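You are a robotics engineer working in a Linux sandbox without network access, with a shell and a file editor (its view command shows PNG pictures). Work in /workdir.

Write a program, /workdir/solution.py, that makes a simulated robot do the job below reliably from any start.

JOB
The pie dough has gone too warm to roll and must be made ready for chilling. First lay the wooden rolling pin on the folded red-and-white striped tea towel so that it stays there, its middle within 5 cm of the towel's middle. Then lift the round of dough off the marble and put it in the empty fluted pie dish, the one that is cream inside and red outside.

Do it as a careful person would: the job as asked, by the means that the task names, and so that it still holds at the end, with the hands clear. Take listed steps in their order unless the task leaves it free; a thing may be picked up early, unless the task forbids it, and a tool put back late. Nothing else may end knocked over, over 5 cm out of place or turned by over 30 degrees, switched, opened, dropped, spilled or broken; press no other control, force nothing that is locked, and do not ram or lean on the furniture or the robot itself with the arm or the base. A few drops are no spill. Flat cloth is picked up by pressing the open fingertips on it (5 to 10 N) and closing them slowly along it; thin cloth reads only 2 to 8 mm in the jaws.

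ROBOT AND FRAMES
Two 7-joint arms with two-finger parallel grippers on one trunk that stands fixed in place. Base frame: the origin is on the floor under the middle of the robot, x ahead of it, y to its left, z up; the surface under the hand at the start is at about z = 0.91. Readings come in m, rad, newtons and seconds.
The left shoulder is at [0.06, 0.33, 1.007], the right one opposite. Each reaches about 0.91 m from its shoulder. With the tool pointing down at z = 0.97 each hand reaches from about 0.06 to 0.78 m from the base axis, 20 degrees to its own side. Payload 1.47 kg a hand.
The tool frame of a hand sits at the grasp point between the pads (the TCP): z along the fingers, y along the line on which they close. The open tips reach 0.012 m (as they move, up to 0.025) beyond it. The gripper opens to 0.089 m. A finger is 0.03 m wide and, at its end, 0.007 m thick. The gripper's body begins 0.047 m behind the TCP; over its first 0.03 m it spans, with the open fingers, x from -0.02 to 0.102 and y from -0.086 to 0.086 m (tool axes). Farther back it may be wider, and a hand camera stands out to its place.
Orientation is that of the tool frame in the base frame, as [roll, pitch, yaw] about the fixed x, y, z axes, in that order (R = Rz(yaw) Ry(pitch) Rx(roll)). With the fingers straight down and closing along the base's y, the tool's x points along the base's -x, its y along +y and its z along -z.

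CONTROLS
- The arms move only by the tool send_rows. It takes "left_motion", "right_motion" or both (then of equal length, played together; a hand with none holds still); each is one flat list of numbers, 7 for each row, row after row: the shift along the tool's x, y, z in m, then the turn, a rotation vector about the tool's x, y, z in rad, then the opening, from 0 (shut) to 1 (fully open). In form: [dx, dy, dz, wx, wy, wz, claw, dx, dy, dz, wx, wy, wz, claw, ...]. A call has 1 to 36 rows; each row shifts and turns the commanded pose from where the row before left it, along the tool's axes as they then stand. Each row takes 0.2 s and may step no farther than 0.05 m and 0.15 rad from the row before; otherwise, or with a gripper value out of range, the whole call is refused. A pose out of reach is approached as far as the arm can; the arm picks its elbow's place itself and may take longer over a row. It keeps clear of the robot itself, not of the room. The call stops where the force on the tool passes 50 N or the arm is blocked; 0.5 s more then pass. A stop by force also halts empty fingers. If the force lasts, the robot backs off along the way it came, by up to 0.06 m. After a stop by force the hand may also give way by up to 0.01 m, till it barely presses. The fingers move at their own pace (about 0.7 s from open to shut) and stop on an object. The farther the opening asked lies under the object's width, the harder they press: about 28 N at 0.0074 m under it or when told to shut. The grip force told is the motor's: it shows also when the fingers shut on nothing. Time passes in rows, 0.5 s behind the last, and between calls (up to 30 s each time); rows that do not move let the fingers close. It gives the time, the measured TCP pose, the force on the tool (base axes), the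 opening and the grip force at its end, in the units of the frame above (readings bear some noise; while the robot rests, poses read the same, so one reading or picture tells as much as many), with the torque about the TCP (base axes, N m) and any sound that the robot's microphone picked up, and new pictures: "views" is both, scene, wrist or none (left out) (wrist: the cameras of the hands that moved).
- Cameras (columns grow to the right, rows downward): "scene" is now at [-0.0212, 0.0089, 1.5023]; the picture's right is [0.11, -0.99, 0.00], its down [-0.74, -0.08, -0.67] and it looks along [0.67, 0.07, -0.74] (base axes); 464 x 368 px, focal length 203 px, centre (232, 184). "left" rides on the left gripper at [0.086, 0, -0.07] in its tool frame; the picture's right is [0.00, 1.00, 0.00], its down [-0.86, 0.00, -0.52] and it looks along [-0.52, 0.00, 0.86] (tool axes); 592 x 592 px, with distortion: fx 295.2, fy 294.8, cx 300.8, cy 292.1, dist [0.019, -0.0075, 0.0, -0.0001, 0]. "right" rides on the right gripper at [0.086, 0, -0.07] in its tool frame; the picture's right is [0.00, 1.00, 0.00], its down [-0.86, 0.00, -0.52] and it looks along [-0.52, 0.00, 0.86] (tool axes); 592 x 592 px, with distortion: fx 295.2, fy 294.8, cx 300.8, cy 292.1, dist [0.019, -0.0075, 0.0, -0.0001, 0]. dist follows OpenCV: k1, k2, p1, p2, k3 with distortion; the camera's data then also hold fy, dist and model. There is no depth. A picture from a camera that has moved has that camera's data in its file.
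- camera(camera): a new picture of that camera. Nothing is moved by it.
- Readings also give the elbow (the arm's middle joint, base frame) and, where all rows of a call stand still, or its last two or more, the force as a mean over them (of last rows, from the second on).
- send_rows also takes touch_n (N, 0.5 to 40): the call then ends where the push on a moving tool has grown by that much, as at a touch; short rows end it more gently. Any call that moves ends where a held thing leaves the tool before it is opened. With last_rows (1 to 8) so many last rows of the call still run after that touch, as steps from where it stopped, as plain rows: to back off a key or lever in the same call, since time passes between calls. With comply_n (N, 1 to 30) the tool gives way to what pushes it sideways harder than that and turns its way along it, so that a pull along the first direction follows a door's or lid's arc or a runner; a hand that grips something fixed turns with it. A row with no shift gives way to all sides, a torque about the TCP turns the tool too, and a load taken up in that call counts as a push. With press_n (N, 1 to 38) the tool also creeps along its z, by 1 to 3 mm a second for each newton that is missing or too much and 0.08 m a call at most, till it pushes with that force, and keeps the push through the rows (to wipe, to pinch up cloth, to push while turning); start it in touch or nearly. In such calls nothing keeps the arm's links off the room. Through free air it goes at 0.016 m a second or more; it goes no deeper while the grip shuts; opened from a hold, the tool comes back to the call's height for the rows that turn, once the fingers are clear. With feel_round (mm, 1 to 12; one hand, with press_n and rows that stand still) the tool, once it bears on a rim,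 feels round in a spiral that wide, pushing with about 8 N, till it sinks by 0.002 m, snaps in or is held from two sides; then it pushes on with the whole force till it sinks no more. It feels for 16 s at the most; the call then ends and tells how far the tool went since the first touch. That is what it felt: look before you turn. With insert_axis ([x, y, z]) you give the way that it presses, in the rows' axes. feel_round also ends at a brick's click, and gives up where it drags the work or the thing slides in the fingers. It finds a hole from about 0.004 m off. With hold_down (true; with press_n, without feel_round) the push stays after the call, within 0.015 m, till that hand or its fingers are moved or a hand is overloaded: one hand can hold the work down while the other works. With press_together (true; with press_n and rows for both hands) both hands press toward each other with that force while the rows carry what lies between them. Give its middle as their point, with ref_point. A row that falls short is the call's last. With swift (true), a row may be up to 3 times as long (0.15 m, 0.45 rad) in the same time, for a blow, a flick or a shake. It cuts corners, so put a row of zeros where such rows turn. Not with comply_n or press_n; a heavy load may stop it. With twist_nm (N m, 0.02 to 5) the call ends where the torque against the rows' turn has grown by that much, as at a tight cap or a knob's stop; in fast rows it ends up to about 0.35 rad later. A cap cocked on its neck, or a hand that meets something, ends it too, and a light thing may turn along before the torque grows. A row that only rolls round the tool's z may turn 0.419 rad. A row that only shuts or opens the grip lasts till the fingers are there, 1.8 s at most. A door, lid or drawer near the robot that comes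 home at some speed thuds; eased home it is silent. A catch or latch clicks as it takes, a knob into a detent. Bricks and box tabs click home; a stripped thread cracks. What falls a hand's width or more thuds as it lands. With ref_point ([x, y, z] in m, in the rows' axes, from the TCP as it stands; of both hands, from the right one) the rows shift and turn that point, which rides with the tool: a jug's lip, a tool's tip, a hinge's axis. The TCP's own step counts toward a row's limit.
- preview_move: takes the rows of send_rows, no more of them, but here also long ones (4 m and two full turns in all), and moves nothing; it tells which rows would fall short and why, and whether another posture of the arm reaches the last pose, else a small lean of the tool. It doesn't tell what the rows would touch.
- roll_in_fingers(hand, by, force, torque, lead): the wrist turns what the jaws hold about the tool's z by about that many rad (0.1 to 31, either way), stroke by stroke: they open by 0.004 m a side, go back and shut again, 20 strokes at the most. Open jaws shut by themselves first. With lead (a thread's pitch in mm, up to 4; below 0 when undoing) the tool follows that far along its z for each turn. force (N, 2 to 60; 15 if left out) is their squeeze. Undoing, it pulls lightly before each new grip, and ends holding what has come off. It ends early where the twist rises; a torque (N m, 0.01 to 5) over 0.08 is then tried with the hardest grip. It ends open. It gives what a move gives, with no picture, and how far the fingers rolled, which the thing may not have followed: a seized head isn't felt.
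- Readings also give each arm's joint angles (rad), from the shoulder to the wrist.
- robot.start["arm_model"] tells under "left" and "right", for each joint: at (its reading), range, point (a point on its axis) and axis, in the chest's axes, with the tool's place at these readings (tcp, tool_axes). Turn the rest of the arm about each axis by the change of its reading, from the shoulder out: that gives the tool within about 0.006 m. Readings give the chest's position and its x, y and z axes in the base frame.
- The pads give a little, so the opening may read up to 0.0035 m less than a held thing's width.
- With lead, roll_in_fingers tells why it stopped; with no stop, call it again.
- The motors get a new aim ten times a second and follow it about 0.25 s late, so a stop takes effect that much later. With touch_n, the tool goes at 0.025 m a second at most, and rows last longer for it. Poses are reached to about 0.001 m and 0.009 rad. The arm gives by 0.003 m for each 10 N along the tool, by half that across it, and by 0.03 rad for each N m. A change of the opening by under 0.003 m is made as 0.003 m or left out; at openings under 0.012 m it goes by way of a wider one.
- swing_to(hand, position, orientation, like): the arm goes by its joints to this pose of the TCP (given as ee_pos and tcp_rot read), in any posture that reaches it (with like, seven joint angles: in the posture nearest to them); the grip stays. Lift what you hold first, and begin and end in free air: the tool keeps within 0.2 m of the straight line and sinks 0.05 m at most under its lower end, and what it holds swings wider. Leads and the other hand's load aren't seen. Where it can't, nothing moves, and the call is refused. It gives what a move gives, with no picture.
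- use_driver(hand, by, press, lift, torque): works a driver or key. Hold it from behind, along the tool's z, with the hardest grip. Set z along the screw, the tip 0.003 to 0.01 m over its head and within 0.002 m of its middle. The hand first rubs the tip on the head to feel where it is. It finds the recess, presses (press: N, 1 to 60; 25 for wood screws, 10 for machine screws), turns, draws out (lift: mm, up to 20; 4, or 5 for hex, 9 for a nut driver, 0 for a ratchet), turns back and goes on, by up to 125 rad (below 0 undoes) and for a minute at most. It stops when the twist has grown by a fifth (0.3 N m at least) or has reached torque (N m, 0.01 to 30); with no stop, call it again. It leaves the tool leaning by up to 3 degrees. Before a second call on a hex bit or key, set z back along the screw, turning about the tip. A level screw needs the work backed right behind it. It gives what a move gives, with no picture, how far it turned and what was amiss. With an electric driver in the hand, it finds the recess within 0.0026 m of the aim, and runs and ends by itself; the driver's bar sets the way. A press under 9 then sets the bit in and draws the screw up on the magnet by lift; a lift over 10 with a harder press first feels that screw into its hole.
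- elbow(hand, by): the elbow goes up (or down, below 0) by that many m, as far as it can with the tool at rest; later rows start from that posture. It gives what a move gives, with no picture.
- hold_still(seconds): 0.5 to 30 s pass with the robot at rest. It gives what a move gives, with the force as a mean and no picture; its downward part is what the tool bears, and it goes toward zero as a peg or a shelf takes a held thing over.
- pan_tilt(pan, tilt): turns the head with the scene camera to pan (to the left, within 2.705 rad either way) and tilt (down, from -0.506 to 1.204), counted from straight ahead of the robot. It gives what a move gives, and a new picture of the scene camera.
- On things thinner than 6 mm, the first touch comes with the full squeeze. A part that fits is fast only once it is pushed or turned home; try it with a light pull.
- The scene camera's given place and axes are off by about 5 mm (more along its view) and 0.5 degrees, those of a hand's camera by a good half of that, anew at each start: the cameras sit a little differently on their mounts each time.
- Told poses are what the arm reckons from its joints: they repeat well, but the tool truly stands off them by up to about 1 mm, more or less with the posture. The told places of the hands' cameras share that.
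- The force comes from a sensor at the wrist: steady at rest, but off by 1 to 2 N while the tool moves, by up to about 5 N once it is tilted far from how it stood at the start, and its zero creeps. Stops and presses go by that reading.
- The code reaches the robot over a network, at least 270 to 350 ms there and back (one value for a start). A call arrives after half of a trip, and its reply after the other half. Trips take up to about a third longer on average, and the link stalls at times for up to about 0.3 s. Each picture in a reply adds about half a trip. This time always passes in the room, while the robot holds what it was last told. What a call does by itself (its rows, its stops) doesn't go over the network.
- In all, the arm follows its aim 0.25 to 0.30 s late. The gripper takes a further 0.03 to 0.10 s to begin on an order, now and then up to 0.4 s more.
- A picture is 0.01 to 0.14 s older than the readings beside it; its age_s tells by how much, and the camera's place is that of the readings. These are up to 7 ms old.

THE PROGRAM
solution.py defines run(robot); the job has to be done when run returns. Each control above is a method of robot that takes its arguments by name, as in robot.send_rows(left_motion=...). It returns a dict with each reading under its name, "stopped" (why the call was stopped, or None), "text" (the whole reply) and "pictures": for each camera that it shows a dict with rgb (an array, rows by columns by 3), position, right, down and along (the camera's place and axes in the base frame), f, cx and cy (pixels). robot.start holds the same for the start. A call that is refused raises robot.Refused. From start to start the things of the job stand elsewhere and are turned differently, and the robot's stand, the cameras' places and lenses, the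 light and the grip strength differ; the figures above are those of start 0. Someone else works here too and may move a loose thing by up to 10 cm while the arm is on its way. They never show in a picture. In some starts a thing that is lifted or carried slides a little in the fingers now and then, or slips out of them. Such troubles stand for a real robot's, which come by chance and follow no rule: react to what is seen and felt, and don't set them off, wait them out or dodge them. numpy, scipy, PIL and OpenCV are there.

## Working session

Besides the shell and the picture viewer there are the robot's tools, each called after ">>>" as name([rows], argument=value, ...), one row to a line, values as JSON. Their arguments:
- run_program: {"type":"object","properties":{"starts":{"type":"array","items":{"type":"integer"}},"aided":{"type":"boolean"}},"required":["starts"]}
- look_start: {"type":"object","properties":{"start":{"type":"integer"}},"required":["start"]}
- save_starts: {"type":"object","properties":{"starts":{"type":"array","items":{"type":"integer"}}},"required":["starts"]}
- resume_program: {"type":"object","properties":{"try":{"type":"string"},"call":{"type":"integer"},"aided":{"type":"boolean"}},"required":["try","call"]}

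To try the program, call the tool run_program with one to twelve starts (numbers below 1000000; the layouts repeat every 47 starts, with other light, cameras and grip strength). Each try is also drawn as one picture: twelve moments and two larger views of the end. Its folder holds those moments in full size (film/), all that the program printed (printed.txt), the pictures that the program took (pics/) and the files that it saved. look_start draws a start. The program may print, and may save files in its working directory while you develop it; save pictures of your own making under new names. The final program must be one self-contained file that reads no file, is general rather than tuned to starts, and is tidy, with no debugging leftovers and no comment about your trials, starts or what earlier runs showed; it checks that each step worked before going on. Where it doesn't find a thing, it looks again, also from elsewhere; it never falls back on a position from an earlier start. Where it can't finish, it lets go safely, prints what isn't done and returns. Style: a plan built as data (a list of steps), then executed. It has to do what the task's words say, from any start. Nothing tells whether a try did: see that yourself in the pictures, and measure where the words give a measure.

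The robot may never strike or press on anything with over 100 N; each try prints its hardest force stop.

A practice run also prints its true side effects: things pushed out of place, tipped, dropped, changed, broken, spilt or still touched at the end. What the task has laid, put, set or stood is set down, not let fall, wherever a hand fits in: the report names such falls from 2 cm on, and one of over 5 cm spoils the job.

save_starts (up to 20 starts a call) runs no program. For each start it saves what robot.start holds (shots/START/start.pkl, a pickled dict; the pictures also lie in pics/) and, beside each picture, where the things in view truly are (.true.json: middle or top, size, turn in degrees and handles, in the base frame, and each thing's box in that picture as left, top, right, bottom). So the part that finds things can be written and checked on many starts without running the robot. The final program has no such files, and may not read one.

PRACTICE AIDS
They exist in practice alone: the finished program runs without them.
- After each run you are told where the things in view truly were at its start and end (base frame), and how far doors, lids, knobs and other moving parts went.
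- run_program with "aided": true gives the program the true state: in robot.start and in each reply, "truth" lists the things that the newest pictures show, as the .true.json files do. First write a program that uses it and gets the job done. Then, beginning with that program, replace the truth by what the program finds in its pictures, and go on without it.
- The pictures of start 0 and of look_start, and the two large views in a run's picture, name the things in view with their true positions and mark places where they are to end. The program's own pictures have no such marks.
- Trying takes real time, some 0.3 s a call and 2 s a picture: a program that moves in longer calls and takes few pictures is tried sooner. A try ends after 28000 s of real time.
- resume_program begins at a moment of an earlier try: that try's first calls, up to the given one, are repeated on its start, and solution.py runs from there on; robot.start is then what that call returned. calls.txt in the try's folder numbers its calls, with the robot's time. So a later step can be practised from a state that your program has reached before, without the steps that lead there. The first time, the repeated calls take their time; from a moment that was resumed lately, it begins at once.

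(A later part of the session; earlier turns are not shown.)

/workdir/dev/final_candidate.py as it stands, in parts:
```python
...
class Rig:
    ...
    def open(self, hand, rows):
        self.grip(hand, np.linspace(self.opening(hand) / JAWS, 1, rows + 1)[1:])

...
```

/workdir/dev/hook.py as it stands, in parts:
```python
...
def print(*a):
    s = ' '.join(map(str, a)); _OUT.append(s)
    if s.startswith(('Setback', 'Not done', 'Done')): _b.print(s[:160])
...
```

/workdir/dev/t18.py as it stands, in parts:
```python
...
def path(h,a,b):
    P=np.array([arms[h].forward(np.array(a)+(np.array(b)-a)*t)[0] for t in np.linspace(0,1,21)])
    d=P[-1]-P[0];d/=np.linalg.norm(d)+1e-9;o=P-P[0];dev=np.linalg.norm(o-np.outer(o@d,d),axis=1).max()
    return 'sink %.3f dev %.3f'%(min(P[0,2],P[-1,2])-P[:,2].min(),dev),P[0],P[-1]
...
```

>>> run_program(starts=[30,31,32,33,34,35,36,37,38,39,40,41])

```text
start 30: the program ran to its end; ended at 121 s after 53 calls; force stops 0; side effects: none; picture: runs/040_start30/film.png
truly, at the start (base frame, m): rolling pin middle [0.614, -0.231, 0.942], turned -91.0 degrees; folded tea towel middle [0.825, -0.081, 0.918], turned 151.0 degrees; pie dough middle [0.612, -0.179, 0.918]; pie dish middle [0.472, 0.211, 0.932], turned -87.0 degrees; front left hob knob middle [0.488, -0.728, 0.924], turned to 0.0 degrees (shut 0.0, open 180.0); back left hob knob middle [0.488, -0.818, 0.924], turned to 0.0 degrees (shut 0.0, open 180.0); oven mode dial middle [0.324, -0.662, 0.817], turned to 0.0 degrees (shut 0.0, open 270.0); back right hob knob middle [0.488, -0.908, 0.924], turned to 0.0 degrees (shut 0.0, open 180.0)
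truly, at the end (base frame, m): rolling pin middle [0.818, -0.076, 0.947], turned -57.0 degrees; folded tea towel middle [0.825, -0.081, 0.918], turned 151.0 degrees; pie dough middle [0.462, 0.198, 0.929]; pie dish middle [0.472, 0.211, 0.932], turned -87.0 degrees; pastry strip middle [0.436, 0.596, 0.916]; pastry strip middle [0.483, 0.596, 0.916]; pastry strip middle [0.527, 0.599, 0.916]; front left hob knob middle [0.488, -0.728, 0.924], turned to 0.0 degrees (shut 0.0, open 180.0); pastry strip middle [0.576, 0.596, 0.916]; oven mode dial middle [0.324, -0.662, 0.817], turned to 0.0 degrees (shut 0.0, open 270.0)
truly, parts that move: front left hob knob turns from 0 (shut) to 180 (open) degrees: 0 at the start, 0 to 0 on the way, 0 at the end; back left hob knob turns from 0 (shut) to 180 (open) degrees: 0 at the start, 0 to 0 on the way, 0 at the end; oven mode dial turns from 0 (shut) to 270 (open) degrees: 0 at the start, 0 to 0 on the way, 0 at the end; back right hob knob turns from 0 (shut) to 180 (open) degrees: 0 at the start, 0 to 0 on the way, 0 at the end; baking unit top drawer slides from 0 (shut) to 420 (open) mm: 0 at the start, 0 to 0 on the way, 0 at the end; baking unit middle drawer slides from 0 (shut) to 420 (open) mm: 0 at the start, 0 to 0 on the way, 0 at the end
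Done.

start 31: the program ran to its end; ended at 116 s after 51 calls; force stops 0; side effects: none; picture: runs/040_start31/film.png
truly, at the start (base frame, m): rolling pin middle [0.564, -0.131, 0.942], turned -91.0 degrees; folded tea towel middle [0.748, -0.094, 0.918], turned -106.0 degrees; pie dough middle [0.562, -0.079, 0.918]; pie dish middle [0.475, 0.306, 0.932], turned 176.0 degrees
truly, at the end (base frame, m): rolling pin middle [0.747, -0.098, 0.947], turned -71.0 degrees; folded tea towel middle [0.748, -0.094, 0.918], turned -106.0 degrees; pie dough middle [0.469, 0.309, 0.929]; pie dish middle [0.475, 0.306, 0.932], turned 176.0 degrees; front left hob knob middle [0.438, -0.628, 0.924], turned to 0.0 degrees (shut 0.0, open 180.0); pastry strip middle [0.386, 0.696, 0.916]; pastry strip middle [0.433, 0.696, 0.916]; back left hob knob middle [0.438, -0.718, 0.924], turned to 0.0 degrees (shut 0.0, open 180.0); pastry strip middle [0.477, 0.699, 0.916]; pastry strip middle [0.526, 0.696, 0.916]; oven mode dial middle [0.274, -0.562, 0.817], turned to 0.0 degrees (shut 0.0, open 270.0); back right hob knob middle [0.438, -0.808, 0.924], turned to 0.0 degrees (shut 0.0, open 180.0); baking sheet middle [0.55, 0.698, 0.919], turned 0.0 degrees
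truly, parts that move: front left hob knob turns from 0 (shut) to 180 (open) degrees: 0 at the start, 0 to 0 on the way, 0 at the end; back left hob knob turns from 0 (shut) to 180 (open) degrees: 0 at the start, 0 to 0 on the way, 0 at the end; oven mode dial turns from 0 (shut) to 270 (open) degrees: 0 at the start, 0 to 0 on the way, 0 at the end; back right hob knob turns from 0 (shut) to 180 (open) degrees: 0 at the start, 0 to 0 on the way, 0 at the end; baking unit top drawer slides from 0 (shut) to 420 (open) mm: 0 at the start, 0 to 0 on the way, 0 at the end; baking unit middle drawer slides from 0 (shut) to 420 (open) mm: 0 at the start, 0 to 0 on the way, 0 at the end
Done.

start 32: the program ran to its end; ended at 113 s after 51 calls; force stops 0; side effects: none; picture: runs/040_start32/film.png
truly, at the start (base frame, m): rolling pin middle [0.564, -0.281, 0.942], turned -92.0 degrees; folded tea towel middle [0.911, -0.328, 0.918], turned 72.0 degrees; pie dough middle [0.562, -0.229, 0.918]; pie dish middle [0.463, 0.147, 0.932], turned -87.0 degrees
truly, at the end (base frame, m): rolling pin middle [0.912, -0.326, 0.947], turned -142.0 degrees; folded tea towel middle [0.911, -0.328, 0.918], turned 72.0 degrees; pie dough middle [0.464, 0.146, 0.93]; pie dish middle [0.463, 0.147, 0.932], turned -87.0 degrees; pastry strip middle [0.386, 0.546, 0.916]; pastry strip middle [0.433, 0.546, 0.916]; pastry strip middle [0.477, 0.549, 0.916]; pastry strip middle [0.526, 0.546, 0.916]; baking sheet middle [0.55, 0.548, 0.919], turned 0.0 degrees; front left hob knob middle [0.438, -0.778, 0.924], turned to 0.0 degrees (shut 0.0, open 180.0); pastry strip middle [0.574, 0.543, 0.916]
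truly, parts that move: front left hob knob turns from 0 (shut) to 180 (open) degrees: 0 at the start, 0 to 0 on the way, 0 at the end; baking unit top drawer slides from 0 (shut) to 420 (open) mm: 0 at the start, 0 to 0 on the way, 0 at the end
Done.

start 33: the program ran to its end; ended at 120 s after 51 calls; force stops 0; side effects: none; picture: runs/040_start33/film.png
truly, at the start (base frame, m): rolling pin middle [0.564, -0.281, 0.942], turned -92.0 degrees; folded tea towel middle [0.895, -0.348, 0.918], turned 173.0 degrees; pie dough middle [0.562, -0.229, 0.918]; pie dish middle [0.459, 0.184, 0.932], turned -16.0 degrees
truly, at the end (base frame, m): rolling pin middle [0.896, -0.345, 0.947], turned -147.0 degrees; folded tea towel middle [0.895, -0.348, 0.918], turned 173.0 degrees; pie dough middle [0.461, 0.184, 0.93]; pie dish middle [0.459, 0.184, 0.932], turned -16.0 degrees; pastry strip middle [0.386, 0.546, 0.916]; pastry strip middle [0.433, 0.546, 0.916]; pastry strip middle [0.477, 0.549, 0.916]; pastry strip middle [0.526, 0.546, 0.916]; baking sheet middle [0.55, 0.548, 0.919], turned 0.0 degrees; front left hob knob middle [0.438, -0.778, 0.924], turned to 0.0 degrees (shut 0.0, open 180.0); pastry strip middle [0.574, 0.543, 0.916]
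truly, parts that move: front left hob knob turns from 0 (shut) to 180 (open) degrees: 0 at the start, 0 to 0 on the way, 0 at the end; baking unit top drawer slides from 0 (shut) to 420 (open) mm: 0 at the start, 0 to 0 on the way, 0 at the end
Done.

start 34: the program ran to its end; ended at 108 s after 49 calls; force stops 0; side effects: none; picture: runs/040_start34/film.png
truly, at the start (base frame, m): rolling pin middle [0.614, -0.131, 0.942], turned -92.0 degrees; folded tea towel middle [0.852, 0.038, 0.918], turned -48.0 degrees; pie dough middle [0.612, -0.079, 0.918]; pie dish middle [0.489, 0.292, 0.932], turned -102.0 degrees
truly, at the end (base frame, m): rolling pin middle [0.85, 0.038, 0.947], turned -51.0 degrees; folded tea towel middle [0.852, 0.038, 0.918], turned -48.0 degrees; pie dough middle [0.488, 0.293, 0.929]; pie dish middle [0.489, 0.292, 0.932], turned -102.0 degrees; front left hob knob middle [0.488, -0.628, 0.924], turned to 0.0 degrees (shut 0.0, open 180.0); pastry strip middle [0.436, 0.696, 0.916]; pastry strip middle [0.483, 0.696, 0.916]; back left hob knob middle [0.488, -0.718, 0.924], turned to 0.0 degrees (shut 0.0, open 180.0); pastry strip middle [0.527, 0.699, 0.916]; oven mode dial middle [0.324, -0.562, 0.817], turned to 0.0 degrees (shut 0.0, open 270.0)
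truly, parts that move: front left hob knob turns from 0 (shut) to 180 (open) degrees: 0 at the start, 0 to 0 on the way, 0 at the end; oven mode dial turns from 0 (shut) to 270 (open) degrees: 0 at the start, 0 to 0 on the way, 0 at the end; back left hob knob turns from 0 (shut) to 180 (open) degrees: 0 at the start, 0 to 0 on the way, 0 at the end; baking unit top drawer slides from 0 (shut) to 420 (open) mm: 0 at the start, 0 to 0 on the way, 0 at the end
Done.

start 35: the program ran to its end; ended at 120 s after 53 calls; force stops 0; side effects: none; picture: runs/040_start35/film.png
truly, at the start (base frame, m): rolling pin middle [0.514, -0.231, 0.942], turned -92.0 degrees; folded tea towel middle [0.748, -0.261, 0.918], turned 24.0 degrees; pie dough middle [0.512, -0.179, 0.918]; pie dish middle [0.43, 0.17, 0.932], turned -90.0 degrees; flour bowl middle [0.68, 0.23, 0.944], turned -90.0 degrees
truly, at the end (base frame, m): rolling pin middle [0.755, -0.26, 0.947], turned -56.0 degrees; folded tea towel middle [0.749, -0.263, 0.918], turned 24.0 degrees; pie dough middle [0.431, 0.165, 0.93]; pie dish middle [0.43, 0.17, 0.932], turned -90.0 degrees; pastry strip middle [0.336, 0.596, 0.916]; pastry strip middle [0.383, 0.596, 0.916]; pastry strip middle [0.427, 0.599, 0.916]; pastry strip middle [0.476, 0.596, 0.916]; front left hob knob middle [0.388, -0.728, 0.924], turned to 0.0 degrees (shut 0.0, open 180.0); baking sheet middle [0.5, 0.598, 0.919], turned 0.0 degrees; pastry strip middle [0.524, 0.593, 0.916]; back left hob knob middle [0.388, -0.818, 0.924], turned to 0.0 degrees (shut 0.0, open 180.0); pastry strip middle [0.576, 0.602, 0.916]
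truly, parts that move: front left hob knob turns from 0 (shut) to 180 (open) degrees: 0 at the start, 0 to 0 on the way, 0 at the end; back left hob knob turns from 0 (shut) to 180 (open) degrees: 0 at the start, 0 to 0 on the way, 0 at the end; baking unit top drawer slides from 0 (shut) to 420 (open) mm: 0 at the start, 0 to 0 on the way, 0 at the end; baking unit middle drawer slides from 0 (shut) to 420 (open) mm: 0 at the start, 0 to 0 on the way, 0 at the end
Done.

start 36: the program ran to its end; ended at 117 s after 51 calls; force stops 0; side effects: none; picture: runs/040_start36/film.png
truly, at the start (base frame, m): rolling pin middle [0.614, -0.181, 0.942], turned -92.0 degrees; folded tea towel middle [0.83, -0.218, 0.918], turned -140.0 degrees; pie dough middle [0.612, -0.129, 0.918]; pie dish middle [0.53, 0.22, 0.932], turned -90.0 degrees; front left hob knob middle [0.488, -0.678, 0.924], turned to 0.0 degrees (shut 0.0, open 180.0); back left hob knob middle [0.488, -0.768, 0.924], turned to 0.0 degrees (shut 0.0, open 180.0); oven mode dial middle [0.324, -0.612, 0.817], turned to 0.0 degrees (shut 0.0, open 270.0); back right hob knob middle [0.488, -0.858, 0.924], turned to 0.0 degrees (shut 0.0, open 180.0); front right hob knob middle [0.488, -0.948, 0.924], turned to 0.0 degrees (shut 0.0, open 180.0)
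truly, at the end (base frame, m): rolling pin middle [0.831, -0.219, 0.947], turned -136.0 degrees; folded tea towel middle [0.83, -0.218, 0.918], turned -140.0 degrees; pie dough middle [0.521, 0.216, 0.929]; pie dish middle [0.53, 0.22, 0.932], turned -90.0 degrees; pastry strip middle [0.436, 0.646, 0.916]; pastry strip middle [0.483, 0.646, 0.916]; front left hob knob middle [0.488, -0.678, 0.924], turned to 0.0 degrees (shut 0.0, open 180.0); pastry strip middle [0.527, 0.649, 0.916]; back left hob knob middle [0.488, -0.768, 0.924], turned to 0.0 degrees (shut 0.0, open 180.0); oven mode dial middle [0.324, -0.612, 0.817], turned to 0.0 degrees (shut 0.0, open 270.0); pastry strip middle [0.576, 0.646, 0.916]
truly, parts that move: front left hob knob turns from 0 (shut) to 180 (open) degrees: 0 at the start, 0 to 0 on the way, 0 at the end; back left hob knob turns from 0 (shut) to 180 (open) degrees: 0 at the start, 0 to 0 on the way, 0 at the end; oven mode dial turns from 0 (shut) to 270 (open) degrees: 0 at the start, 0 to 0 on the way, 0 at the end; back right hob knob turns from 0 (shut) to 180 (open) degrees: 0 at the start, 0 to 0 on the way, 0 at the end; front right hob knob turns from 0 (shut) to 180 (open) degrees: 0 at the start, 0 to 0 on the way, 0 at the end; baking unit top drawer slides from 0 (shut) to 420 (open) mm: 0 at the start, 0 to 0 on the way, 0 at the end
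Done.

start 37: the program ran to its end; ended at 111 s after 49 calls; force stops 0; side effects: none; picture: runs/040_start37/film.png
truly, at the start (base frame, m): rolling pin middle [0.614, -0.131, 0.942], turned -91.0 degrees; folded tea towel middle [0.915, -0.261, 0.918], turned 103.0 degrees; pie dough middle [0.612, -0.079, 0.918]; pie dish middle [0.527, 0.286, 0.932], turned -6.0 degrees
truly, at the end (base frame, m): rolling pin middle [0.924, -0.265, 0.947], turned -162.0 degrees; folded tea towel middle [0.915, -0.261, 0.918], turned 103.0 degrees; pie dough middle [0.525, 0.289, 0.929]; pie dish middle [0.527, 0.286, 0.932], turned -6.0 degrees; front left hob knob middle [0.488, -0.628, 0.924], turned to 0.0 degrees (shut 0.0, open 180.0); pastry strip middle [0.436, 0.696, 0.916]; pastry strip middle [0.483, 0.696, 0.916]; back left hob knob middle [0.488, -0.718, 0.924], turned to 0.0 degrees (shut 0.0, open 180.0); pastry strip middle [0.527, 0.699, 0.916]; oven mode dial middle [0.324, -0.562, 0.817], turned to 0.0 degrees (shut 0.0, open 270.0)
truly, parts that move: front left hob knob turns from 0 (shut) to 180 (open) degrees: 0 at the start, 0 to 0 on the way, 0 at the end; back left hob knob turns from 0 (shut) to 180 (open) degrees: 0 at the start, 0 to 0 on the way, 0 at the end; oven mode dial turns from 0 (shut) to 270 (open) degrees: 0 at the start, 0 to 0 on the way, 0 at the end; baking unit top drawer slides from 0 (shut) to 420 (open) mm: 0 at the start, 0 to 0 on the way, 0 at the end
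Done.

start 38: the program ran to its end; ended at 107 s after 49 calls; force stops 0; side effects: none; picture: runs/040_start38/film.png
truly, at the start (base frame, m): rolling pin middle [0.514, -0.131, 0.942], turned -91.0 degrees; folded tea towel middle [0.857, -0.157, 0.918], turned -44.0 degrees; pie dough middle [0.512, -0.079, 0.918]; pie dish middle [0.34, 0.284, 0.932], turned 90.0 degrees
truly, at the end (base frame, m): rolling pin middle [0.854, -0.156, 0.947], turned -131.0 degrees; folded tea towel middle [0.857, -0.157, 0.918], turned -44.0 degrees; pie dough middle [0.34, 0.285, 0.929]; pie dish middle [0.34, 0.284, 0.932], turned 90.0 degrees; front left hob knob middle [0.388, -0.628, 0.924], turned to 0.0 degrees (shut 0.0, open 180.0); pastry strip middle [0.336, 0.696, 0.916]; pastry strip middle [0.383, 0.696, 0.916]; back left hob knob middle [0.388, -0.718, 0.924], turned to 0.0 degrees (shut 0.0, open 180.0); pastry strip middle [0.427, 0.699, 0.916]; pastry strip middle [0.476, 0.696, 0.916]; baking sheet middle [0.5, 0.698, 0.919], turned 0.0 degrees; back right hob knob middle [0.388, -0.808, 0.924], turned to 0.0 degrees (shut 0.0, open 180.0); pastry strip middle [0.524, 0.693, 0.916]; oven mode dial middle [0.224, -0.562, 0.817], turned to 0.0 degrees (shut 0.0, open 270.0); hob grate middle [0.624, -0.584, 0.931], turned -90.0 degrees
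truly, parts that move: front left hob knob turns from 0 (shut) to 180 (open) degrees: 0 at the start, 0 to 0 on the way, 0 at the end; back left hob knob turns from 0 (shut) to 180 (open) degrees: 0 at the start, 0 to 0 on the way, 0 at the end; oven mode dial turns from 0 (shut) to 270 (open) degrees: 0 at the start, 0 to 0 on the way, 0 at the end; back right hob knob turns from 0 (shut) to 180 (open) degrees: 0 at the start, 0 to 0 on the way, 0 at the end; baking unit top drawer slides from 0 (shut) to 420 (open) mm: 0 at the start, 0 to 0 on the way, 0 at the end
Done.

start 39: the program ran to its end; ended at 112 s after 51 calls; force stops 0; side effects: none; picture: runs/040_start39/film.png
truly, at the start (base frame, m): rolling pin middle [0.564, -0.281, 0.942], turned -92.0 degrees; folded tea towel middle [0.895, -0.317, 0.918], turned 152.0 degrees; pie dough middle [0.562, -0.229, 0.918]; pie dish middle [0.451, 0.19, 0.932], turned 95.0 degrees; flour bowl middle [0.73, 0.18, 0.944], turned -90.0 degrees
truly, at the end (base frame, m): rolling pin middle [0.888, -0.315, 0.947], turned -141.0 degrees; folded tea towel middle [0.895, -0.317, 0.918], turned 152.0 degrees; pie dough middle [0.449, 0.185, 0.929]; pie dish middle [0.451, 0.19, 0.932], turned 95.0 degrees; pastry strip middle [0.386, 0.546, 0.916]; pastry strip middle [0.433, 0.546, 0.916]; pastry strip middle [0.477, 0.549, 0.916]; pastry strip middle [0.526, 0.546, 0.916]; baking sheet middle [0.55, 0.548, 0.919], turned 0.0 degrees; front left hob knob middle [0.438, -0.778, 0.924], turned to 0.0 degrees (shut 0.0, open 180.0); pastry strip middle [0.574, 0.543, 0.916]
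truly, parts that move: front left hob knob turns from 0 (shut) to 180 (open) degrees: 0 at the start, 0 to 0 on the way, 0 at the end; baking unit top drawer slides from 0 (shut) to 420 (open) mm: 0 at the start, 0 to 0 on the way, 0 at the end; baking unit middle drawer slides from 0 (shut) to 420 (open) mm: 0 at the start, 0 to 0 on the way, 0 at the end
Done.

start 40: the program ran to its end; ended at 111 s after 51 calls; force stops 0; side effects: none; picture: runs/040_start40/film.png
truly, at the start (base frame, m): rolling pin middle [0.614, -0.331, 0.942], turned -91.0 degrees; folded tea towel middle [0.933, -0.26, 0.918], turned -166.0 degrees; pie dough middle [0.612, -0.279, 0.918]; pie dish middle [0.481, 0.139, 0.932], turned -158.0 degrees
truly, at the end (base frame, m): rolling pin middle [0.929, -0.256, 0.947], turned -147.0 degrees; folded tea towel middle [0.933, -0.26, 0.918], turned -166.0 degrees; pie dough middle [0.473, 0.135, 0.929]; pie dish middle [0.481, 0.139, 0.932], turned -158.0 degrees; pastry strip middle [0.436, 0.496, 0.916]; pastry strip middle [0.483, 0.496, 0.916]; pastry strip middle [0.527, 0.499, 0.916]; pastry strip middle [0.576, 0.496, 0.916]
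truly, parts that move: baking unit top drawer slides from 0 (shut) to 420 (open) mm: 0 at the start, 0 to 0 on the way, 0 at the end; baking unit middle drawer slides from 0 (shut) to 420 (open) mm: 0 at the start, 0 to 0 on the way, 0 at the end
Done.

start 41: the program ran to its end; ended at 105 s after 49 calls; force stops 0; side effects: none; picture: runs/040_start41/film.png
truly, at the start (base frame, m): rolling pin middle [0.614, -0.081, 0.942], turned -92.0 degrees; folded tea towel middle [0.818, 0.059, 0.918], turned -166.0 degrees; pie dough middle [0.612, -0.029, 0.918]; pie dish middle [0.449, 0.375, 0.932], turned -87.0 degrees
truly, at the end (base frame, m): rolling pin middle [0.808, 0.061, 0.947], turned -56.0 degrees; folded tea towel middle [0.818, 0.059, 0.918], turned -166.0 degrees; pie dough middle [0.448, 0.373, 0.929]; pie dish middle [0.449, 0.375, 0.932], turned -87.0 degrees; front left hob knob middle [0.488, -0.578, 0.924], turned to 0.0 degrees (shut 0.0, open 180.0); back left hob knob middle [0.488, -0.668, 0.924], turned to 0.0 degrees (shut 0.0, open 180.0); pastry strip middle [0.436, 0.746, 0.916]; pastry strip middle [0.483, 0.746, 0.916]; back right hob knob middle [0.488, -0.758, 0.924], turned to 0.0 degrees (shut 0.0, open 180.0); oven mode dial middle [0.324, -0.512, 0.817], turned to 0.0 degrees (shut 0.0, open 270.0)
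truly, parts that move: front left hob knob turns from 0 (shut) to 180 (open) degrees: 0 at the start, 0 to 0 on the way, 0 at the end; back left hob knob turns from 0 (shut) to 180 (open) degrees: 0 at the start, 0 to 0 on the way, 0 at the end; oven mode dial turns from 0 (shut) to 270 (open) degrees: 0 at the start, 0 to 0 on the way, 0 at the end; back right hob knob turns from 0 (shut) to 180 (open) degrees: 0 at the start, 0 to 0 on the way, 0 at the end; baking unit top drawer slides from 0 (shut) to 420 (open) mm: 0 at the start, 0 to 0 on the way, 0 at the end
Done.
```

```bash
cd /workdir && python3 - <<'EOF'
import numpy as np
rows = {30:([0.818,-0.076],[0.825,-0.081],[0.462,0.198],[0.472,0.211]),
31:([0.747,-0.098],[0.748,-0.094],[0.469,0.309],[0.475,0.306]),
32:([0.912,-0.326],[0.911,-0.328],[0.464,0.146],[0.463,0.147]),
33:([0.896,-0.345],[0.895,-0.348],[0.461,0.184],[0.459,0.184]),
34:([0.85,0.038],[0.852,0.038],[0.488,0.293],[0.489,0.292]),
35:([0.755,-0.26],[0.749,-0.263],[0.431,0.165],[0.43,0.17]),
36:([0.831,-0.219],[0.83,-0.218],[0.521,0.216],[0.53,0.22]),
37:([0.924,-0.265],[0.915,-0.261],[0.525,0.289],[0.527,0.286]),
38:([0.854,-0.156],[0.857,-0.157],[0.34,0.285],[0.34,0.284]),
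39:([0.888,-0.315],[0.895,-0.317],[0.449,0.185],[0.451,0.19]),
40:([0.929,-0.256],[0.933,-0.26],[0.473,0.135],[0.481,0.139]),
41:([0.808,0.061],[0.818,0.059],[0.448,0.373],[0.449,0.375])}
for s,(p,t,d,q) in rows.items():
    print(s, "pin-towel %.0f mm  dough-dish %.0f mm" % (1000*np.hypot(*np.subtract(p,t)), 1000*np.hypot(*np.subtract(d,q))))
EOF
cat runs/040_start*/printed.txt | sort | uniq -c; ls runs/040_start30 runs/040_start30/film runs/040_start30/pics
```

```text
30 pin-towel 9 mm  dough-dish 16 mm
31 pin-towel 4 mm  dough-dish 7 mm
32 pin-towel 2 mm  dough-dish 1 mm
33 pin-towel 3 mm  dough-dish 2 mm
34 pin-towel 2 mm  dough-dish 1 mm
35 pin-towel 7 mm  dough-dish 5 mm
36 pin-towel 1 mm  dough-dish 10 mm
37 pin-towel 10 mm  dough-dish 4 mm
38 pin-towel 3 mm  dough-dish 1 mm
39 pin-towel 7 mm  dough-dish 5 mm
40 pin-towel 6 mm  dough-dish 9 mm
41 pin-towel 10 mm  dough-dish 2 mm
     12 Done.
runs/040_start30:
calls.txt
film
film.png
pics
printed.txt
solution.py

runs/040_start30/film:
00_0s.png
01_9s.png
02_12s.png
03_26s.png
04_37s.png
05_60s.png
06_61s.png
07_80s.png
08_92s.png
09_104s.png
10_114s.png
11_121s.png

runs/040_start30/pics:
000_left.json
000_left.png
000_right.json
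000_right.png
000_scene.json
000_scene.png
004_scene.json
004_scene.png
005_scene.json
005_scene.png
006_scene.json
006_scene.png
007_scene.json
007_scene.png
009_right.json
009_right.png
013_left.json
013_left.png
016_left.json
016_left.png
024_left.json
024_left.png
032_right.json
032_right.png
035_scene.json
035_scene.png
036_scene.json
036_scene.png
038_left.json
038_left.png
042_right.json
042_right.png
045_right.json
045_right.png
054_right.json
054_right.png
062_left.json
062_left.png
065_scene.json
065_scene.png
066_scene.json
066_scene.png
068_right.json
068_right.png
```

View /workdir/runs/040_start30/film.png

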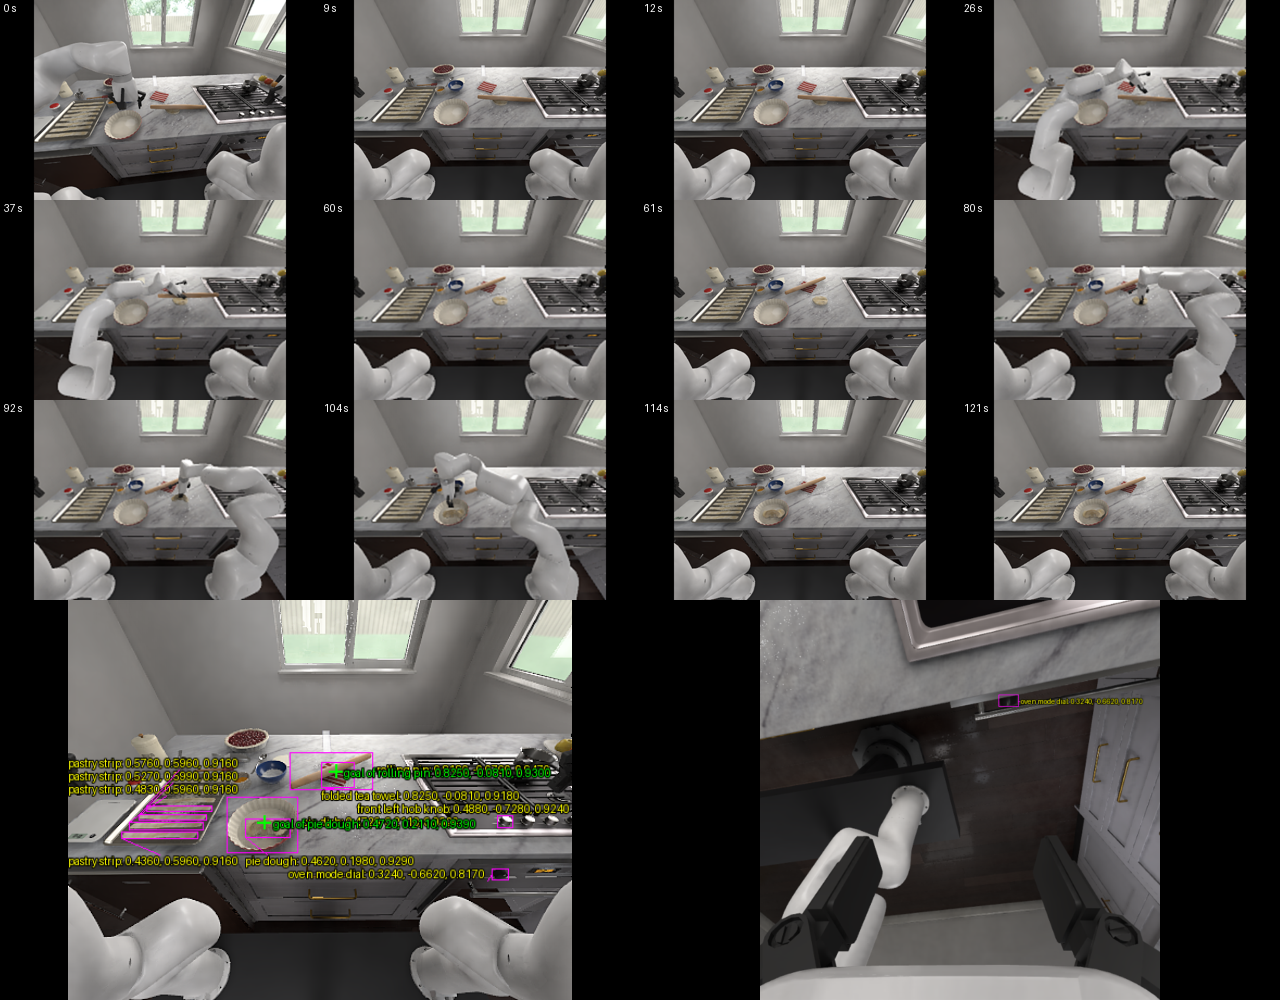

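```bash
cd /workdir && cat > dev/finals.py <<'EOF'
import sys, glob, os, re
from PIL import Image, ImageDraw
runs = sorted(glob.glob(sys.argv[1]))
for which, out in ((-2, 'dev/m_dough.png'), (-1, 'dev/m_pin.png')):
    tiles = []
    for r in runs:
        pics = sorted(p for p in glob.glob(r + '/pics/*.png') if 'scene' not in p)
        im = Image.open(pics[which]).convert('RGB').crop((0, 0, 592, 480)).resize((395, 320))
        ImageDraw.Draw(im).text((4, 4), os.path.basename(r) + ' ' + os.path.basename(pics[which]), fill='yellow')
        tiles.append(im)
    cols = 4 if len(tiles) > 6 else 3
    sheet = Image.new('RGB', (395 * cols, 320 * ((len(tiles) + cols - 1) // cols)))
    for i, t in enumerate(tiles): sheet.paste(t, (395 * (i % cols), 320 * (i // cols)))
    sheet.save(out)
EOF
python3 dev/finals.py 'runs/040_start*'
```

```text
(no output)
```

View /workdir/dev/m_dough.png

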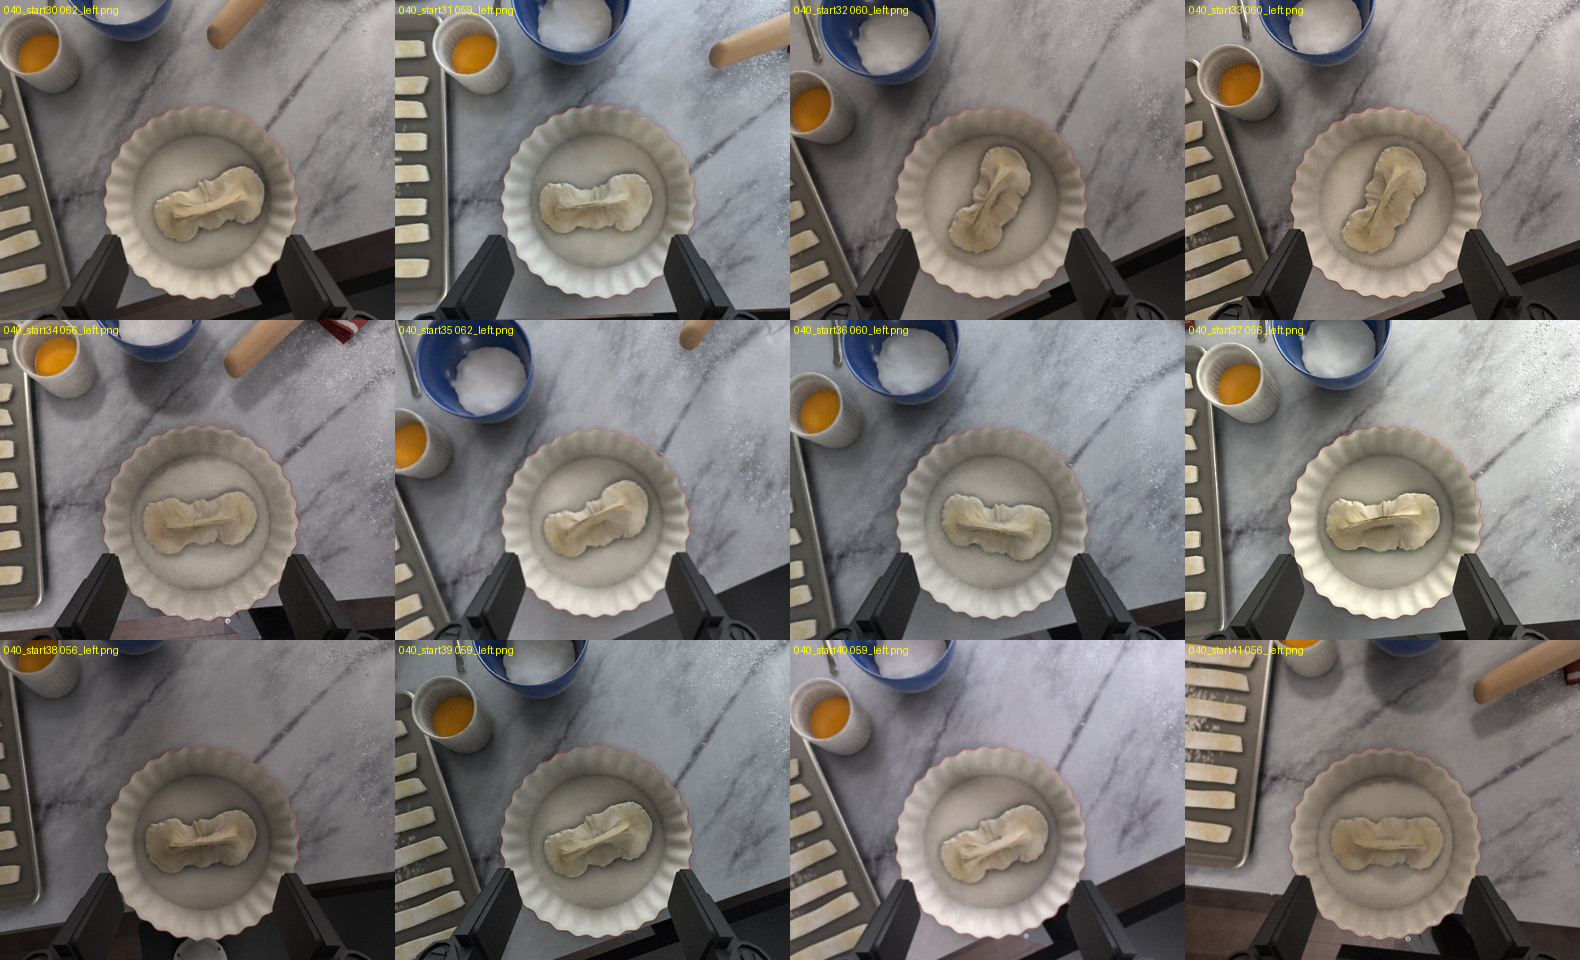

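View /workdir/dev/m_pin.png

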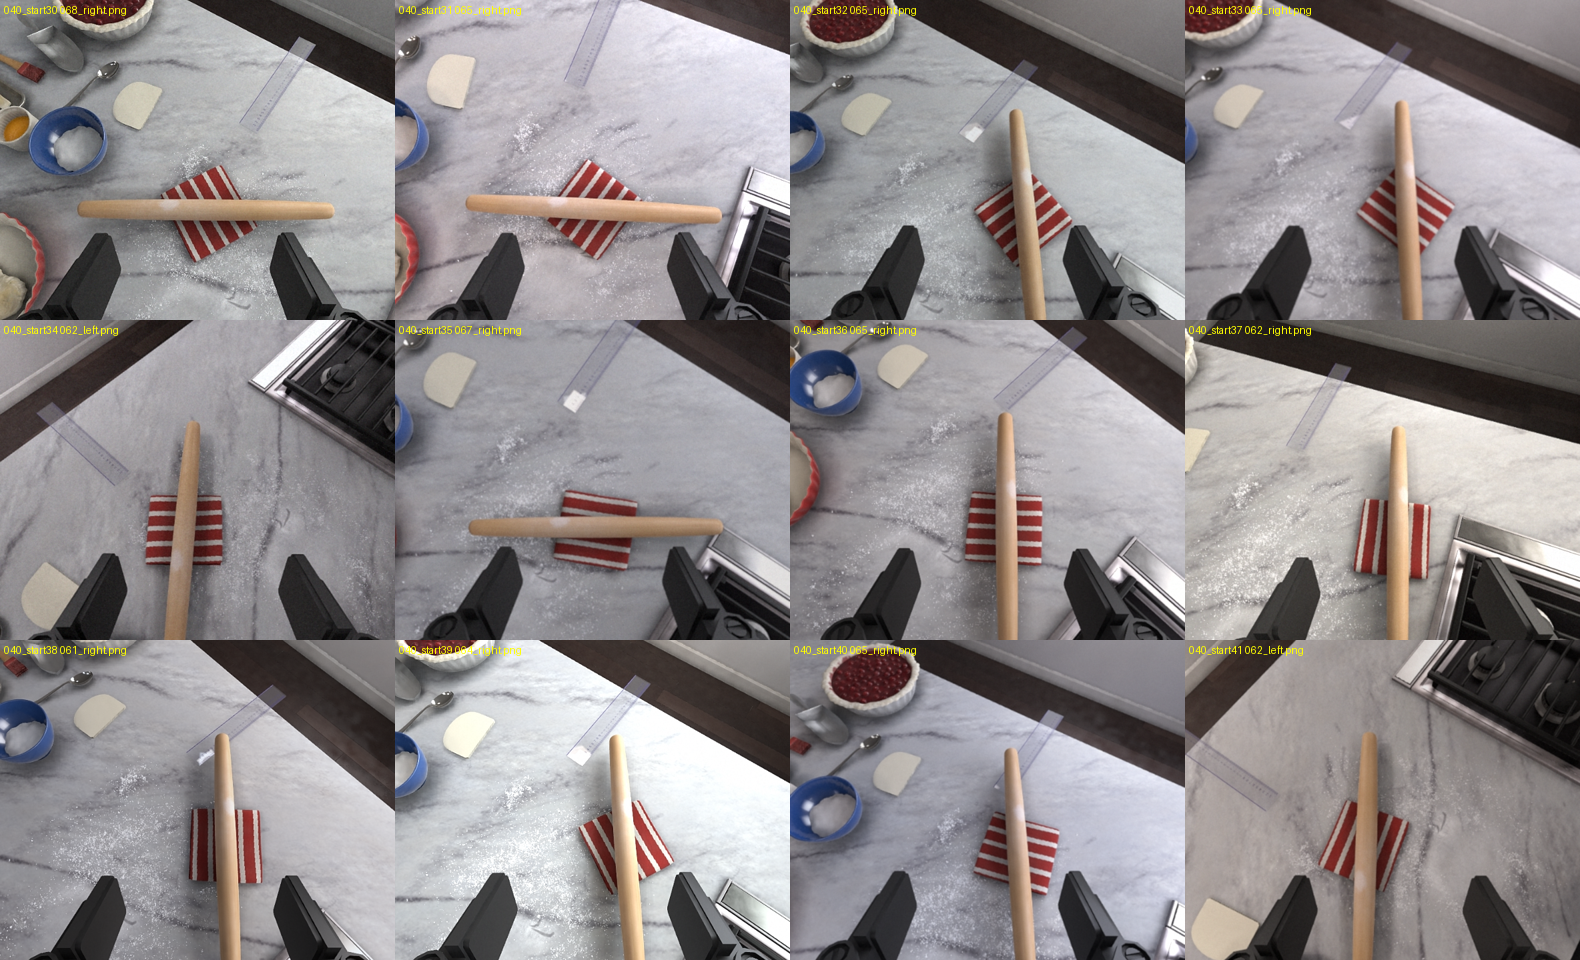

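>>> run_program(starts=[42,43,44,45,46])

```text
start 42: the program ran to its end; ended at 107 s after 49 calls; force stops 0; side effects: none; picture: runs/041_start42/film.png
truly, at the start (base frame, m): rolling pin middle [0.564, -0.181, 0.942], turned -92.0 degrees; folded tea towel middle [0.79, -0.127, 0.918], turned 95.0 degrees; pie dough middle [0.562, -0.129, 0.918]; pie dish middle [0.467, 0.262, 0.932], turned -164.0 degrees
truly, at the end (base frame, m): rolling pin middle [0.785, -0.125, 0.947], turned -102.0 degrees; folded tea towel middle [0.79, -0.127, 0.918], turned 95.0 degrees; pie dough middle [0.47, 0.265, 0.93]; pie dish middle [0.467, 0.262, 0.932], turned -164.0 degrees; pastry strip middle [0.386, 0.646, 0.916]; pastry strip middle [0.433, 0.646, 0.916]; front left hob knob middle [0.438, -0.678, 0.924], turned to 0.0 degrees (shut 0.0, open 180.0); pastry strip middle [0.477, 0.649, 0.916]; back left hob knob middle [0.438, -0.768, 0.924], turned to 0.0 degrees (shut 0.0, open 180.0); pastry strip middle [0.526, 0.646, 0.916]; baking sheet middle [0.55, 0.648, 0.919], turned 0.0 degrees; oven mode dial middle [0.274, -0.612, 0.817], turned to 0.0 degrees (shut 0.0, open 270.0); pastry strip middle [0.574, 0.643, 0.916]
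truly, parts that move: front left hob knob turns from 0 (shut) to 180 (open) degrees: 0 at the start, 0 to 0 on the way, 0 at the end; oven mode dial turns from 0 (shut) to 270 (open) degrees: 0 at the start, 0 to 0 on the way, 0 at the end; baking unit top drawer slides from 0 (shut) to 420 (open) mm: 0 at the start, 0 to 0 on the way, 0 at the end; back left hob knob turns from 0 (shut) to 180 (open) degrees: 0 at the start, 0 to 0 on the way, 0 at the end
Done.

start 43: the program ran to its end; ended at 110 s after 49 calls; force stops 0; side effects: none; picture: runs/041_start43/film.png
truly, at the start (base frame, m): rolling pin middle [0.664, -0.131, 0.942], turned -91.0 degrees; folded tea towel middle [0.873, -0.258, 0.918], turned -80.0 degrees; pie dough middle [0.662, -0.079, 0.918]; pie dish middle [0.501, 0.38, 0.932], turned 0.0 degrees
truly, at the end (base frame, m): rolling pin middle [0.872, -0.257, 0.947], turned -166.0 degrees; folded tea towel middle [0.873, -0.258, 0.918], turned -80.0 degrees; pie dough middle [0.498, 0.379, 0.93]; pie dish middle [0.501, 0.38, 0.932], turned 0.0 degrees; pastry strip middle [0.486, 0.696, 0.916]; front left hob knob middle [0.538, -0.628, 0.924], turned to 0.0 degrees (shut 0.0, open 180.0); pastry strip middle [0.533, 0.696, 0.916]; back left hob knob middle [0.538, -0.718, 0.924], turned to 0.0 degrees (shut 0.0, open 180.0); oven mode dial middle [0.374, -0.562, 0.817], turned to 0.0 degrees (shut 0.0, open 270.0)
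truly, parts that move: front left hob knob turns from 0 (shut) to 180 (open) degrees: 0 at the start, 0 to 0 on the way, 0 at the end; back left hob knob turns from 0 (shut) to 180 (open) degrees: 0 at the start, 0 to 0 on the way, 0 at the end; oven mode dial turns from 0 (shut) to 270 (open) degrees: 0 at the start, 0 to 0 on the way, 0 at the end; baking unit top drawer slides from 0 (shut) to 420 (open) mm: 0 at the start, 0 to 0 on the way, 0 at the end
Done.

start 44: the program ran to its end; ended at 104 s after 49 calls; force stops 0; side effects: none; picture: runs/041_start44/film.png
truly, at the start (base frame, m): rolling pin middle [0.614, -0.181, 0.942], turned -92.0 degrees; folded tea towel middle [0.84, -0.318, 0.918], turned -77.0 degrees; pie dough middle [0.612, -0.129, 0.918]; pie dish middle [0.48, 0.279, 0.932], turned 55.0 degrees
truly, at the end (base frame, m): rolling pin middle [0.848, -0.318, 0.947], turned -162.0 degrees; folded tea towel middle [0.84, -0.318, 0.918], turned -77.0 degrees; pie dough middle [0.482, 0.282, 0.93]; pie dish middle [0.48, 0.279, 0.932], turned 55.0 degrees; pastry strip middle [0.436, 0.646, 0.916]; pastry strip middle [0.483, 0.646, 0.916]; front left hob knob middle [0.488, -0.678, 0.924], turned to 0.0 degrees (shut 0.0, open 180.0); pastry strip middle [0.527, 0.649, 0.916]; back left hob knob middle [0.488, -0.768, 0.924], turned to 0.0 degrees (shut 0.0, open 180.0); oven mode dial middle [0.324, -0.612, 0.817], turned to 0.0 degrees (shut 0.0, open 270.0); pastry strip middle [0.576, 0.646, 0.916]
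truly, parts that move: front left hob knob turns from 0 (shut) to 180 (open) degrees: 0 at the start, 0 to 0 on the way, 0 at the end; oven mode dial turns from 0 (shut) to 270 (open) degrees: 0 at the start, 0 to 0 on the way, 0 at the end; back left hob knob turns from 0 (shut) to 180 (open) degrees: 0 at the start, 0 to 0 on the way, 0 at the end; baking unit top drawer slides from 0 (shut) to 420 (open) mm: 0 at the start, 0 to 0 on the way, 0 at the end
Done.

start 45: the program ran to its end; ended at 110 s after 49 calls; force stops 0; side effects: none; picture: runs/041_start45/film.png
truly, at the start (base frame, m): rolling pin middle [0.514, -0.131, 0.942], turned -92.0 degrees; folded tea towel middle [0.83, -0.081, 0.918], turned -163.0 degrees; pie dough middle [0.512, -0.079, 0.918]; pie dish middle [0.351, 0.302, 0.932], turned -90.0 degrees; flour bowl middle [0.68, 0.33, 0.944], turned -90.0 degrees
truly, at the end (base frame, m): rolling pin middle [0.836, -0.078, 0.947], turned -112.0 degrees; folded tea towel middle [0.83, -0.081, 0.918], turned -163.0 degrees; pie dough middle [0.352, 0.305, 0.929]; pie dish middle [0.351, 0.302, 0.932], turned -90.0 degrees; front left hob knob middle [0.388, -0.628, 0.924], turned to 0.0 degrees (shut 0.0, open 180.0); pastry strip middle [0.336, 0.696, 0.916]; pastry strip middle [0.383, 0.696, 0.916]; back left hob knob middle [0.388, -0.718, 0.924], turned to 0.0 degrees (shut 0.0, open 180.0); pastry strip middle [0.427, 0.699, 0.916]; pastry strip middle [0.476, 0.696, 0.916]; baking sheet middle [0.5, 0.698, 0.919], turned 0.0 degrees; back right hob knob middle [0.388, -0.808, 0.924], turned to 0.0 degrees (shut 0.0, open 180.0); pastry strip middle [0.524, 0.693, 0.916]; oven mode dial middle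 [0.224, -0.562, 0.817], turned to 0.0 degrees (shut 0.0, open 270.0); hob grate middle [0.623, -0.584, 0.931], turned -90.0 degrees
truly, parts that move: oven mode dial turns from 0 (shut) to 270 (open) degrees: 0 at the start, 0 to 0 on the way, 0 at the end; front left hob knob turns from 0 (shut) to 180 (open) degrees: 0 at the start, 0 to 0 on the way, 0 at the end; baking unit top drawer slides from 0 (shut) to 420 (open) mm: 0 at the start, 0 to 0 on the way, 0 at the end; back left hob knob turns from 0 (shut) to 180 (open) degrees: 0 at the start, 0 to 0 on the way, 0 at the end; back right hob knob turns from 0 (shut) to 180 (open) degrees: 0 at the start, 0 to 0 on the way, 0 at the end
Done.

start 46: the program ran to its end; ended at 109 s after 49 calls; force stops 0; side effects: none; picture: runs/041_start46/film.png
truly, at the start (base frame, m): rolling pin middle [0.564, -0.181, 0.942], turned -92.0 degrees; folded tea towel middle [0.744, -0.232, 0.918], turned -21.0 degrees; pie dough middle [0.562, -0.129, 0.918]; pie dish middle [0.47, 0.315, 0.932], turned 81.0 degrees
truly, at the end (base frame, m): rolling pin middle [0.742, -0.231, 0.947], turned -151.0 degrees; folded tea towel middle [0.744, -0.232, 0.918], turned -21.0 degrees; pie dough middle [0.475, 0.318, 0.93]; pie dish middle [0.47, 0.315, 0.932], turned 81.0 degrees; pastry strip middle [0.386, 0.646, 0.916]; pastry strip middle [0.433, 0.646, 0.916]; front left hob knob middle [0.438, -0.678, 0.924], turned to 0.0 degrees (shut 0.0, open 180.0); pastry strip middle [0.477, 0.649, 0.916]; pastry strip middle [0.526, 0.646, 0.916]; back left hob knob middle [0.438, -0.768, 0.924], turned to 0.0 degrees (shut 0.0, open 180.0); baking sheet middle [0.55, 0.648, 0.919],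 turned 0.0 degrees; oven mode dial middle [0.274, -0.612, 0.817], turned to 0.0 degrees (shut 0.0, open 270.0); pastry strip middle [0.574, 0.643, 0.916]
truly, parts that move: oven mode dial turns from 0 (shut) to 270 (open) degrees: 0 at the start, 0 to 0 on the way, 0 at the end; front left hob knob turns from 0 (shut) to 180 (open) degrees: 0 at the start, 0 to 0 on the way, 0 at the end; baking unit top drawer slides from 0 (shut) to 420 (open) mm: 0 at the start, 0 to 0 on the way, 0 at the end; back left hob knob turns from 0 (shut) to 180 (open) degrees: 0 at the start, 0 to 0 on the way, 0 at the end
Done.
```

```bash
cd /workdir && cut -c1-200 runs/040_start30/calls.txt | head -60; echo; cat runs/040_start*/calls.txt | grep -iE "thud|left the tool|block|refus|sound|slip" | cut -c1-220 | head
```

```text
1 3.1 s swing_to
2 7.3 s swing_to
3 8.7 s pan_tilt
4 9.1 s camera
5 11.3 s pan_tilt
6 11.8 s camera
7 15.0 s swing_to
8 15.3 s camera
9 18.7 s swing_to
10 21.6 s swing_to
11 21.9 s camera
12 26.0 s send_rows
13 26.3 s camera
14 28.0 s send_rows
15 31.8 s send_rows
16 35.3 s send_rows
17 37.1 s send_rows
18 40.8 s send_rows
19 41.1 s camera
20 45.4 s send_rows
21 48.2 s send_rows
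22 50.2 s send_rows
23 52.6 s swing_to
24 55.6 s swing_to
25 55.9 s camera
26 59.7 s swing_to
27 61.0 s pan_tilt
28 61.4 s camera
29 64.5 s swing_to
30 64.8 s camera
31 67.2 s swing_to
32 70.5 s swing_to
33 70.8 s camera
34 74.2 s send_rows
35 74.5 s camera
36 79.7 s send_rows
37 86.2 s send_rows
38 89.0 s hold_still
39 92.3 s send_rows
40 96.5 s send_rows
41 96.8 s camera
42 98.8 s send_rows
43 102.5 s send_rows
44 104.4 s send_rows
45 107.1 s swing_to
46 109.5 s swing_to
47 109.7 s camera
48 112.3 s swing_to
49 113.6 s pan_tilt
50 114.0 s camera
51 117.3 s swing_to
52 117.6 s camera
53 120.8 s swing_to
```

```bash
cd /workdir && python3 - <<'EOF'
import numpy as np
rows = {42:([0.785,-0.125],[0.79,-0.127],[0.47,0.265],[0.467,0.262]),
43:([0.872,-0.257],[0.873,-0.258],[0.498,0.379],[0.501,0.38]),
44:([0.848,-0.318],[0.84,-0.318],[0.482,0.282],[0.48,0.279]),
45:([0.836,-0.078],[0.83,-0.081],[0.352,0.305],[0.351,0.302]),
46:([0.742,-0.231],[0.744,-0.232],[0.475,0.318],[0.47,0.315])}
for s,(p,t,d,q) in rows.items():
    print(s, "pin-towel %.0f mm  dough-dish %.0f mm" % (1000*np.hypot(*np.subtract(p,t)), 1000*np.hypot(*np.subtract(d,q))))
EOF
python3 dev/finals.py 'runs/041_start*' && python3 -c "
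from PIL import Image
a,b=Image.open('dev/m_dough.png'),Image.open('dev/m_pin.png')
s=Image.new('RGB',(a.width,a.height+b.height)); s.paste(a,(0,0)); s.paste(b,(0,a.height)); s.save('dev/m_both.png')"
cat runs/041_start*/printed.txt | sort | uniq -c; md5sum solution.py runs/040_start30/solution.py runs/041_start46/solution.py
```

```text
42 pin-towel 5 mm  dough-dish 4 mm
43 pin-towel 1 mm  dough-dish 3 mm
44 pin-towel 8 mm  dough-dish 4 mm
45 pin-towel 7 mm  dough-dish 3 mm
46 pin-towel 2 mm  dough-dish 6 mm
      5 Done.
df7ae5230e34b6a814539e0c599769e0  solution.py
df7ae5230e34b6a814539e0c599769e0  runs/040_start30/solution.py
df7ae5230e34b6a814539e0c599769e0  runs/041_start46/solution.py
```

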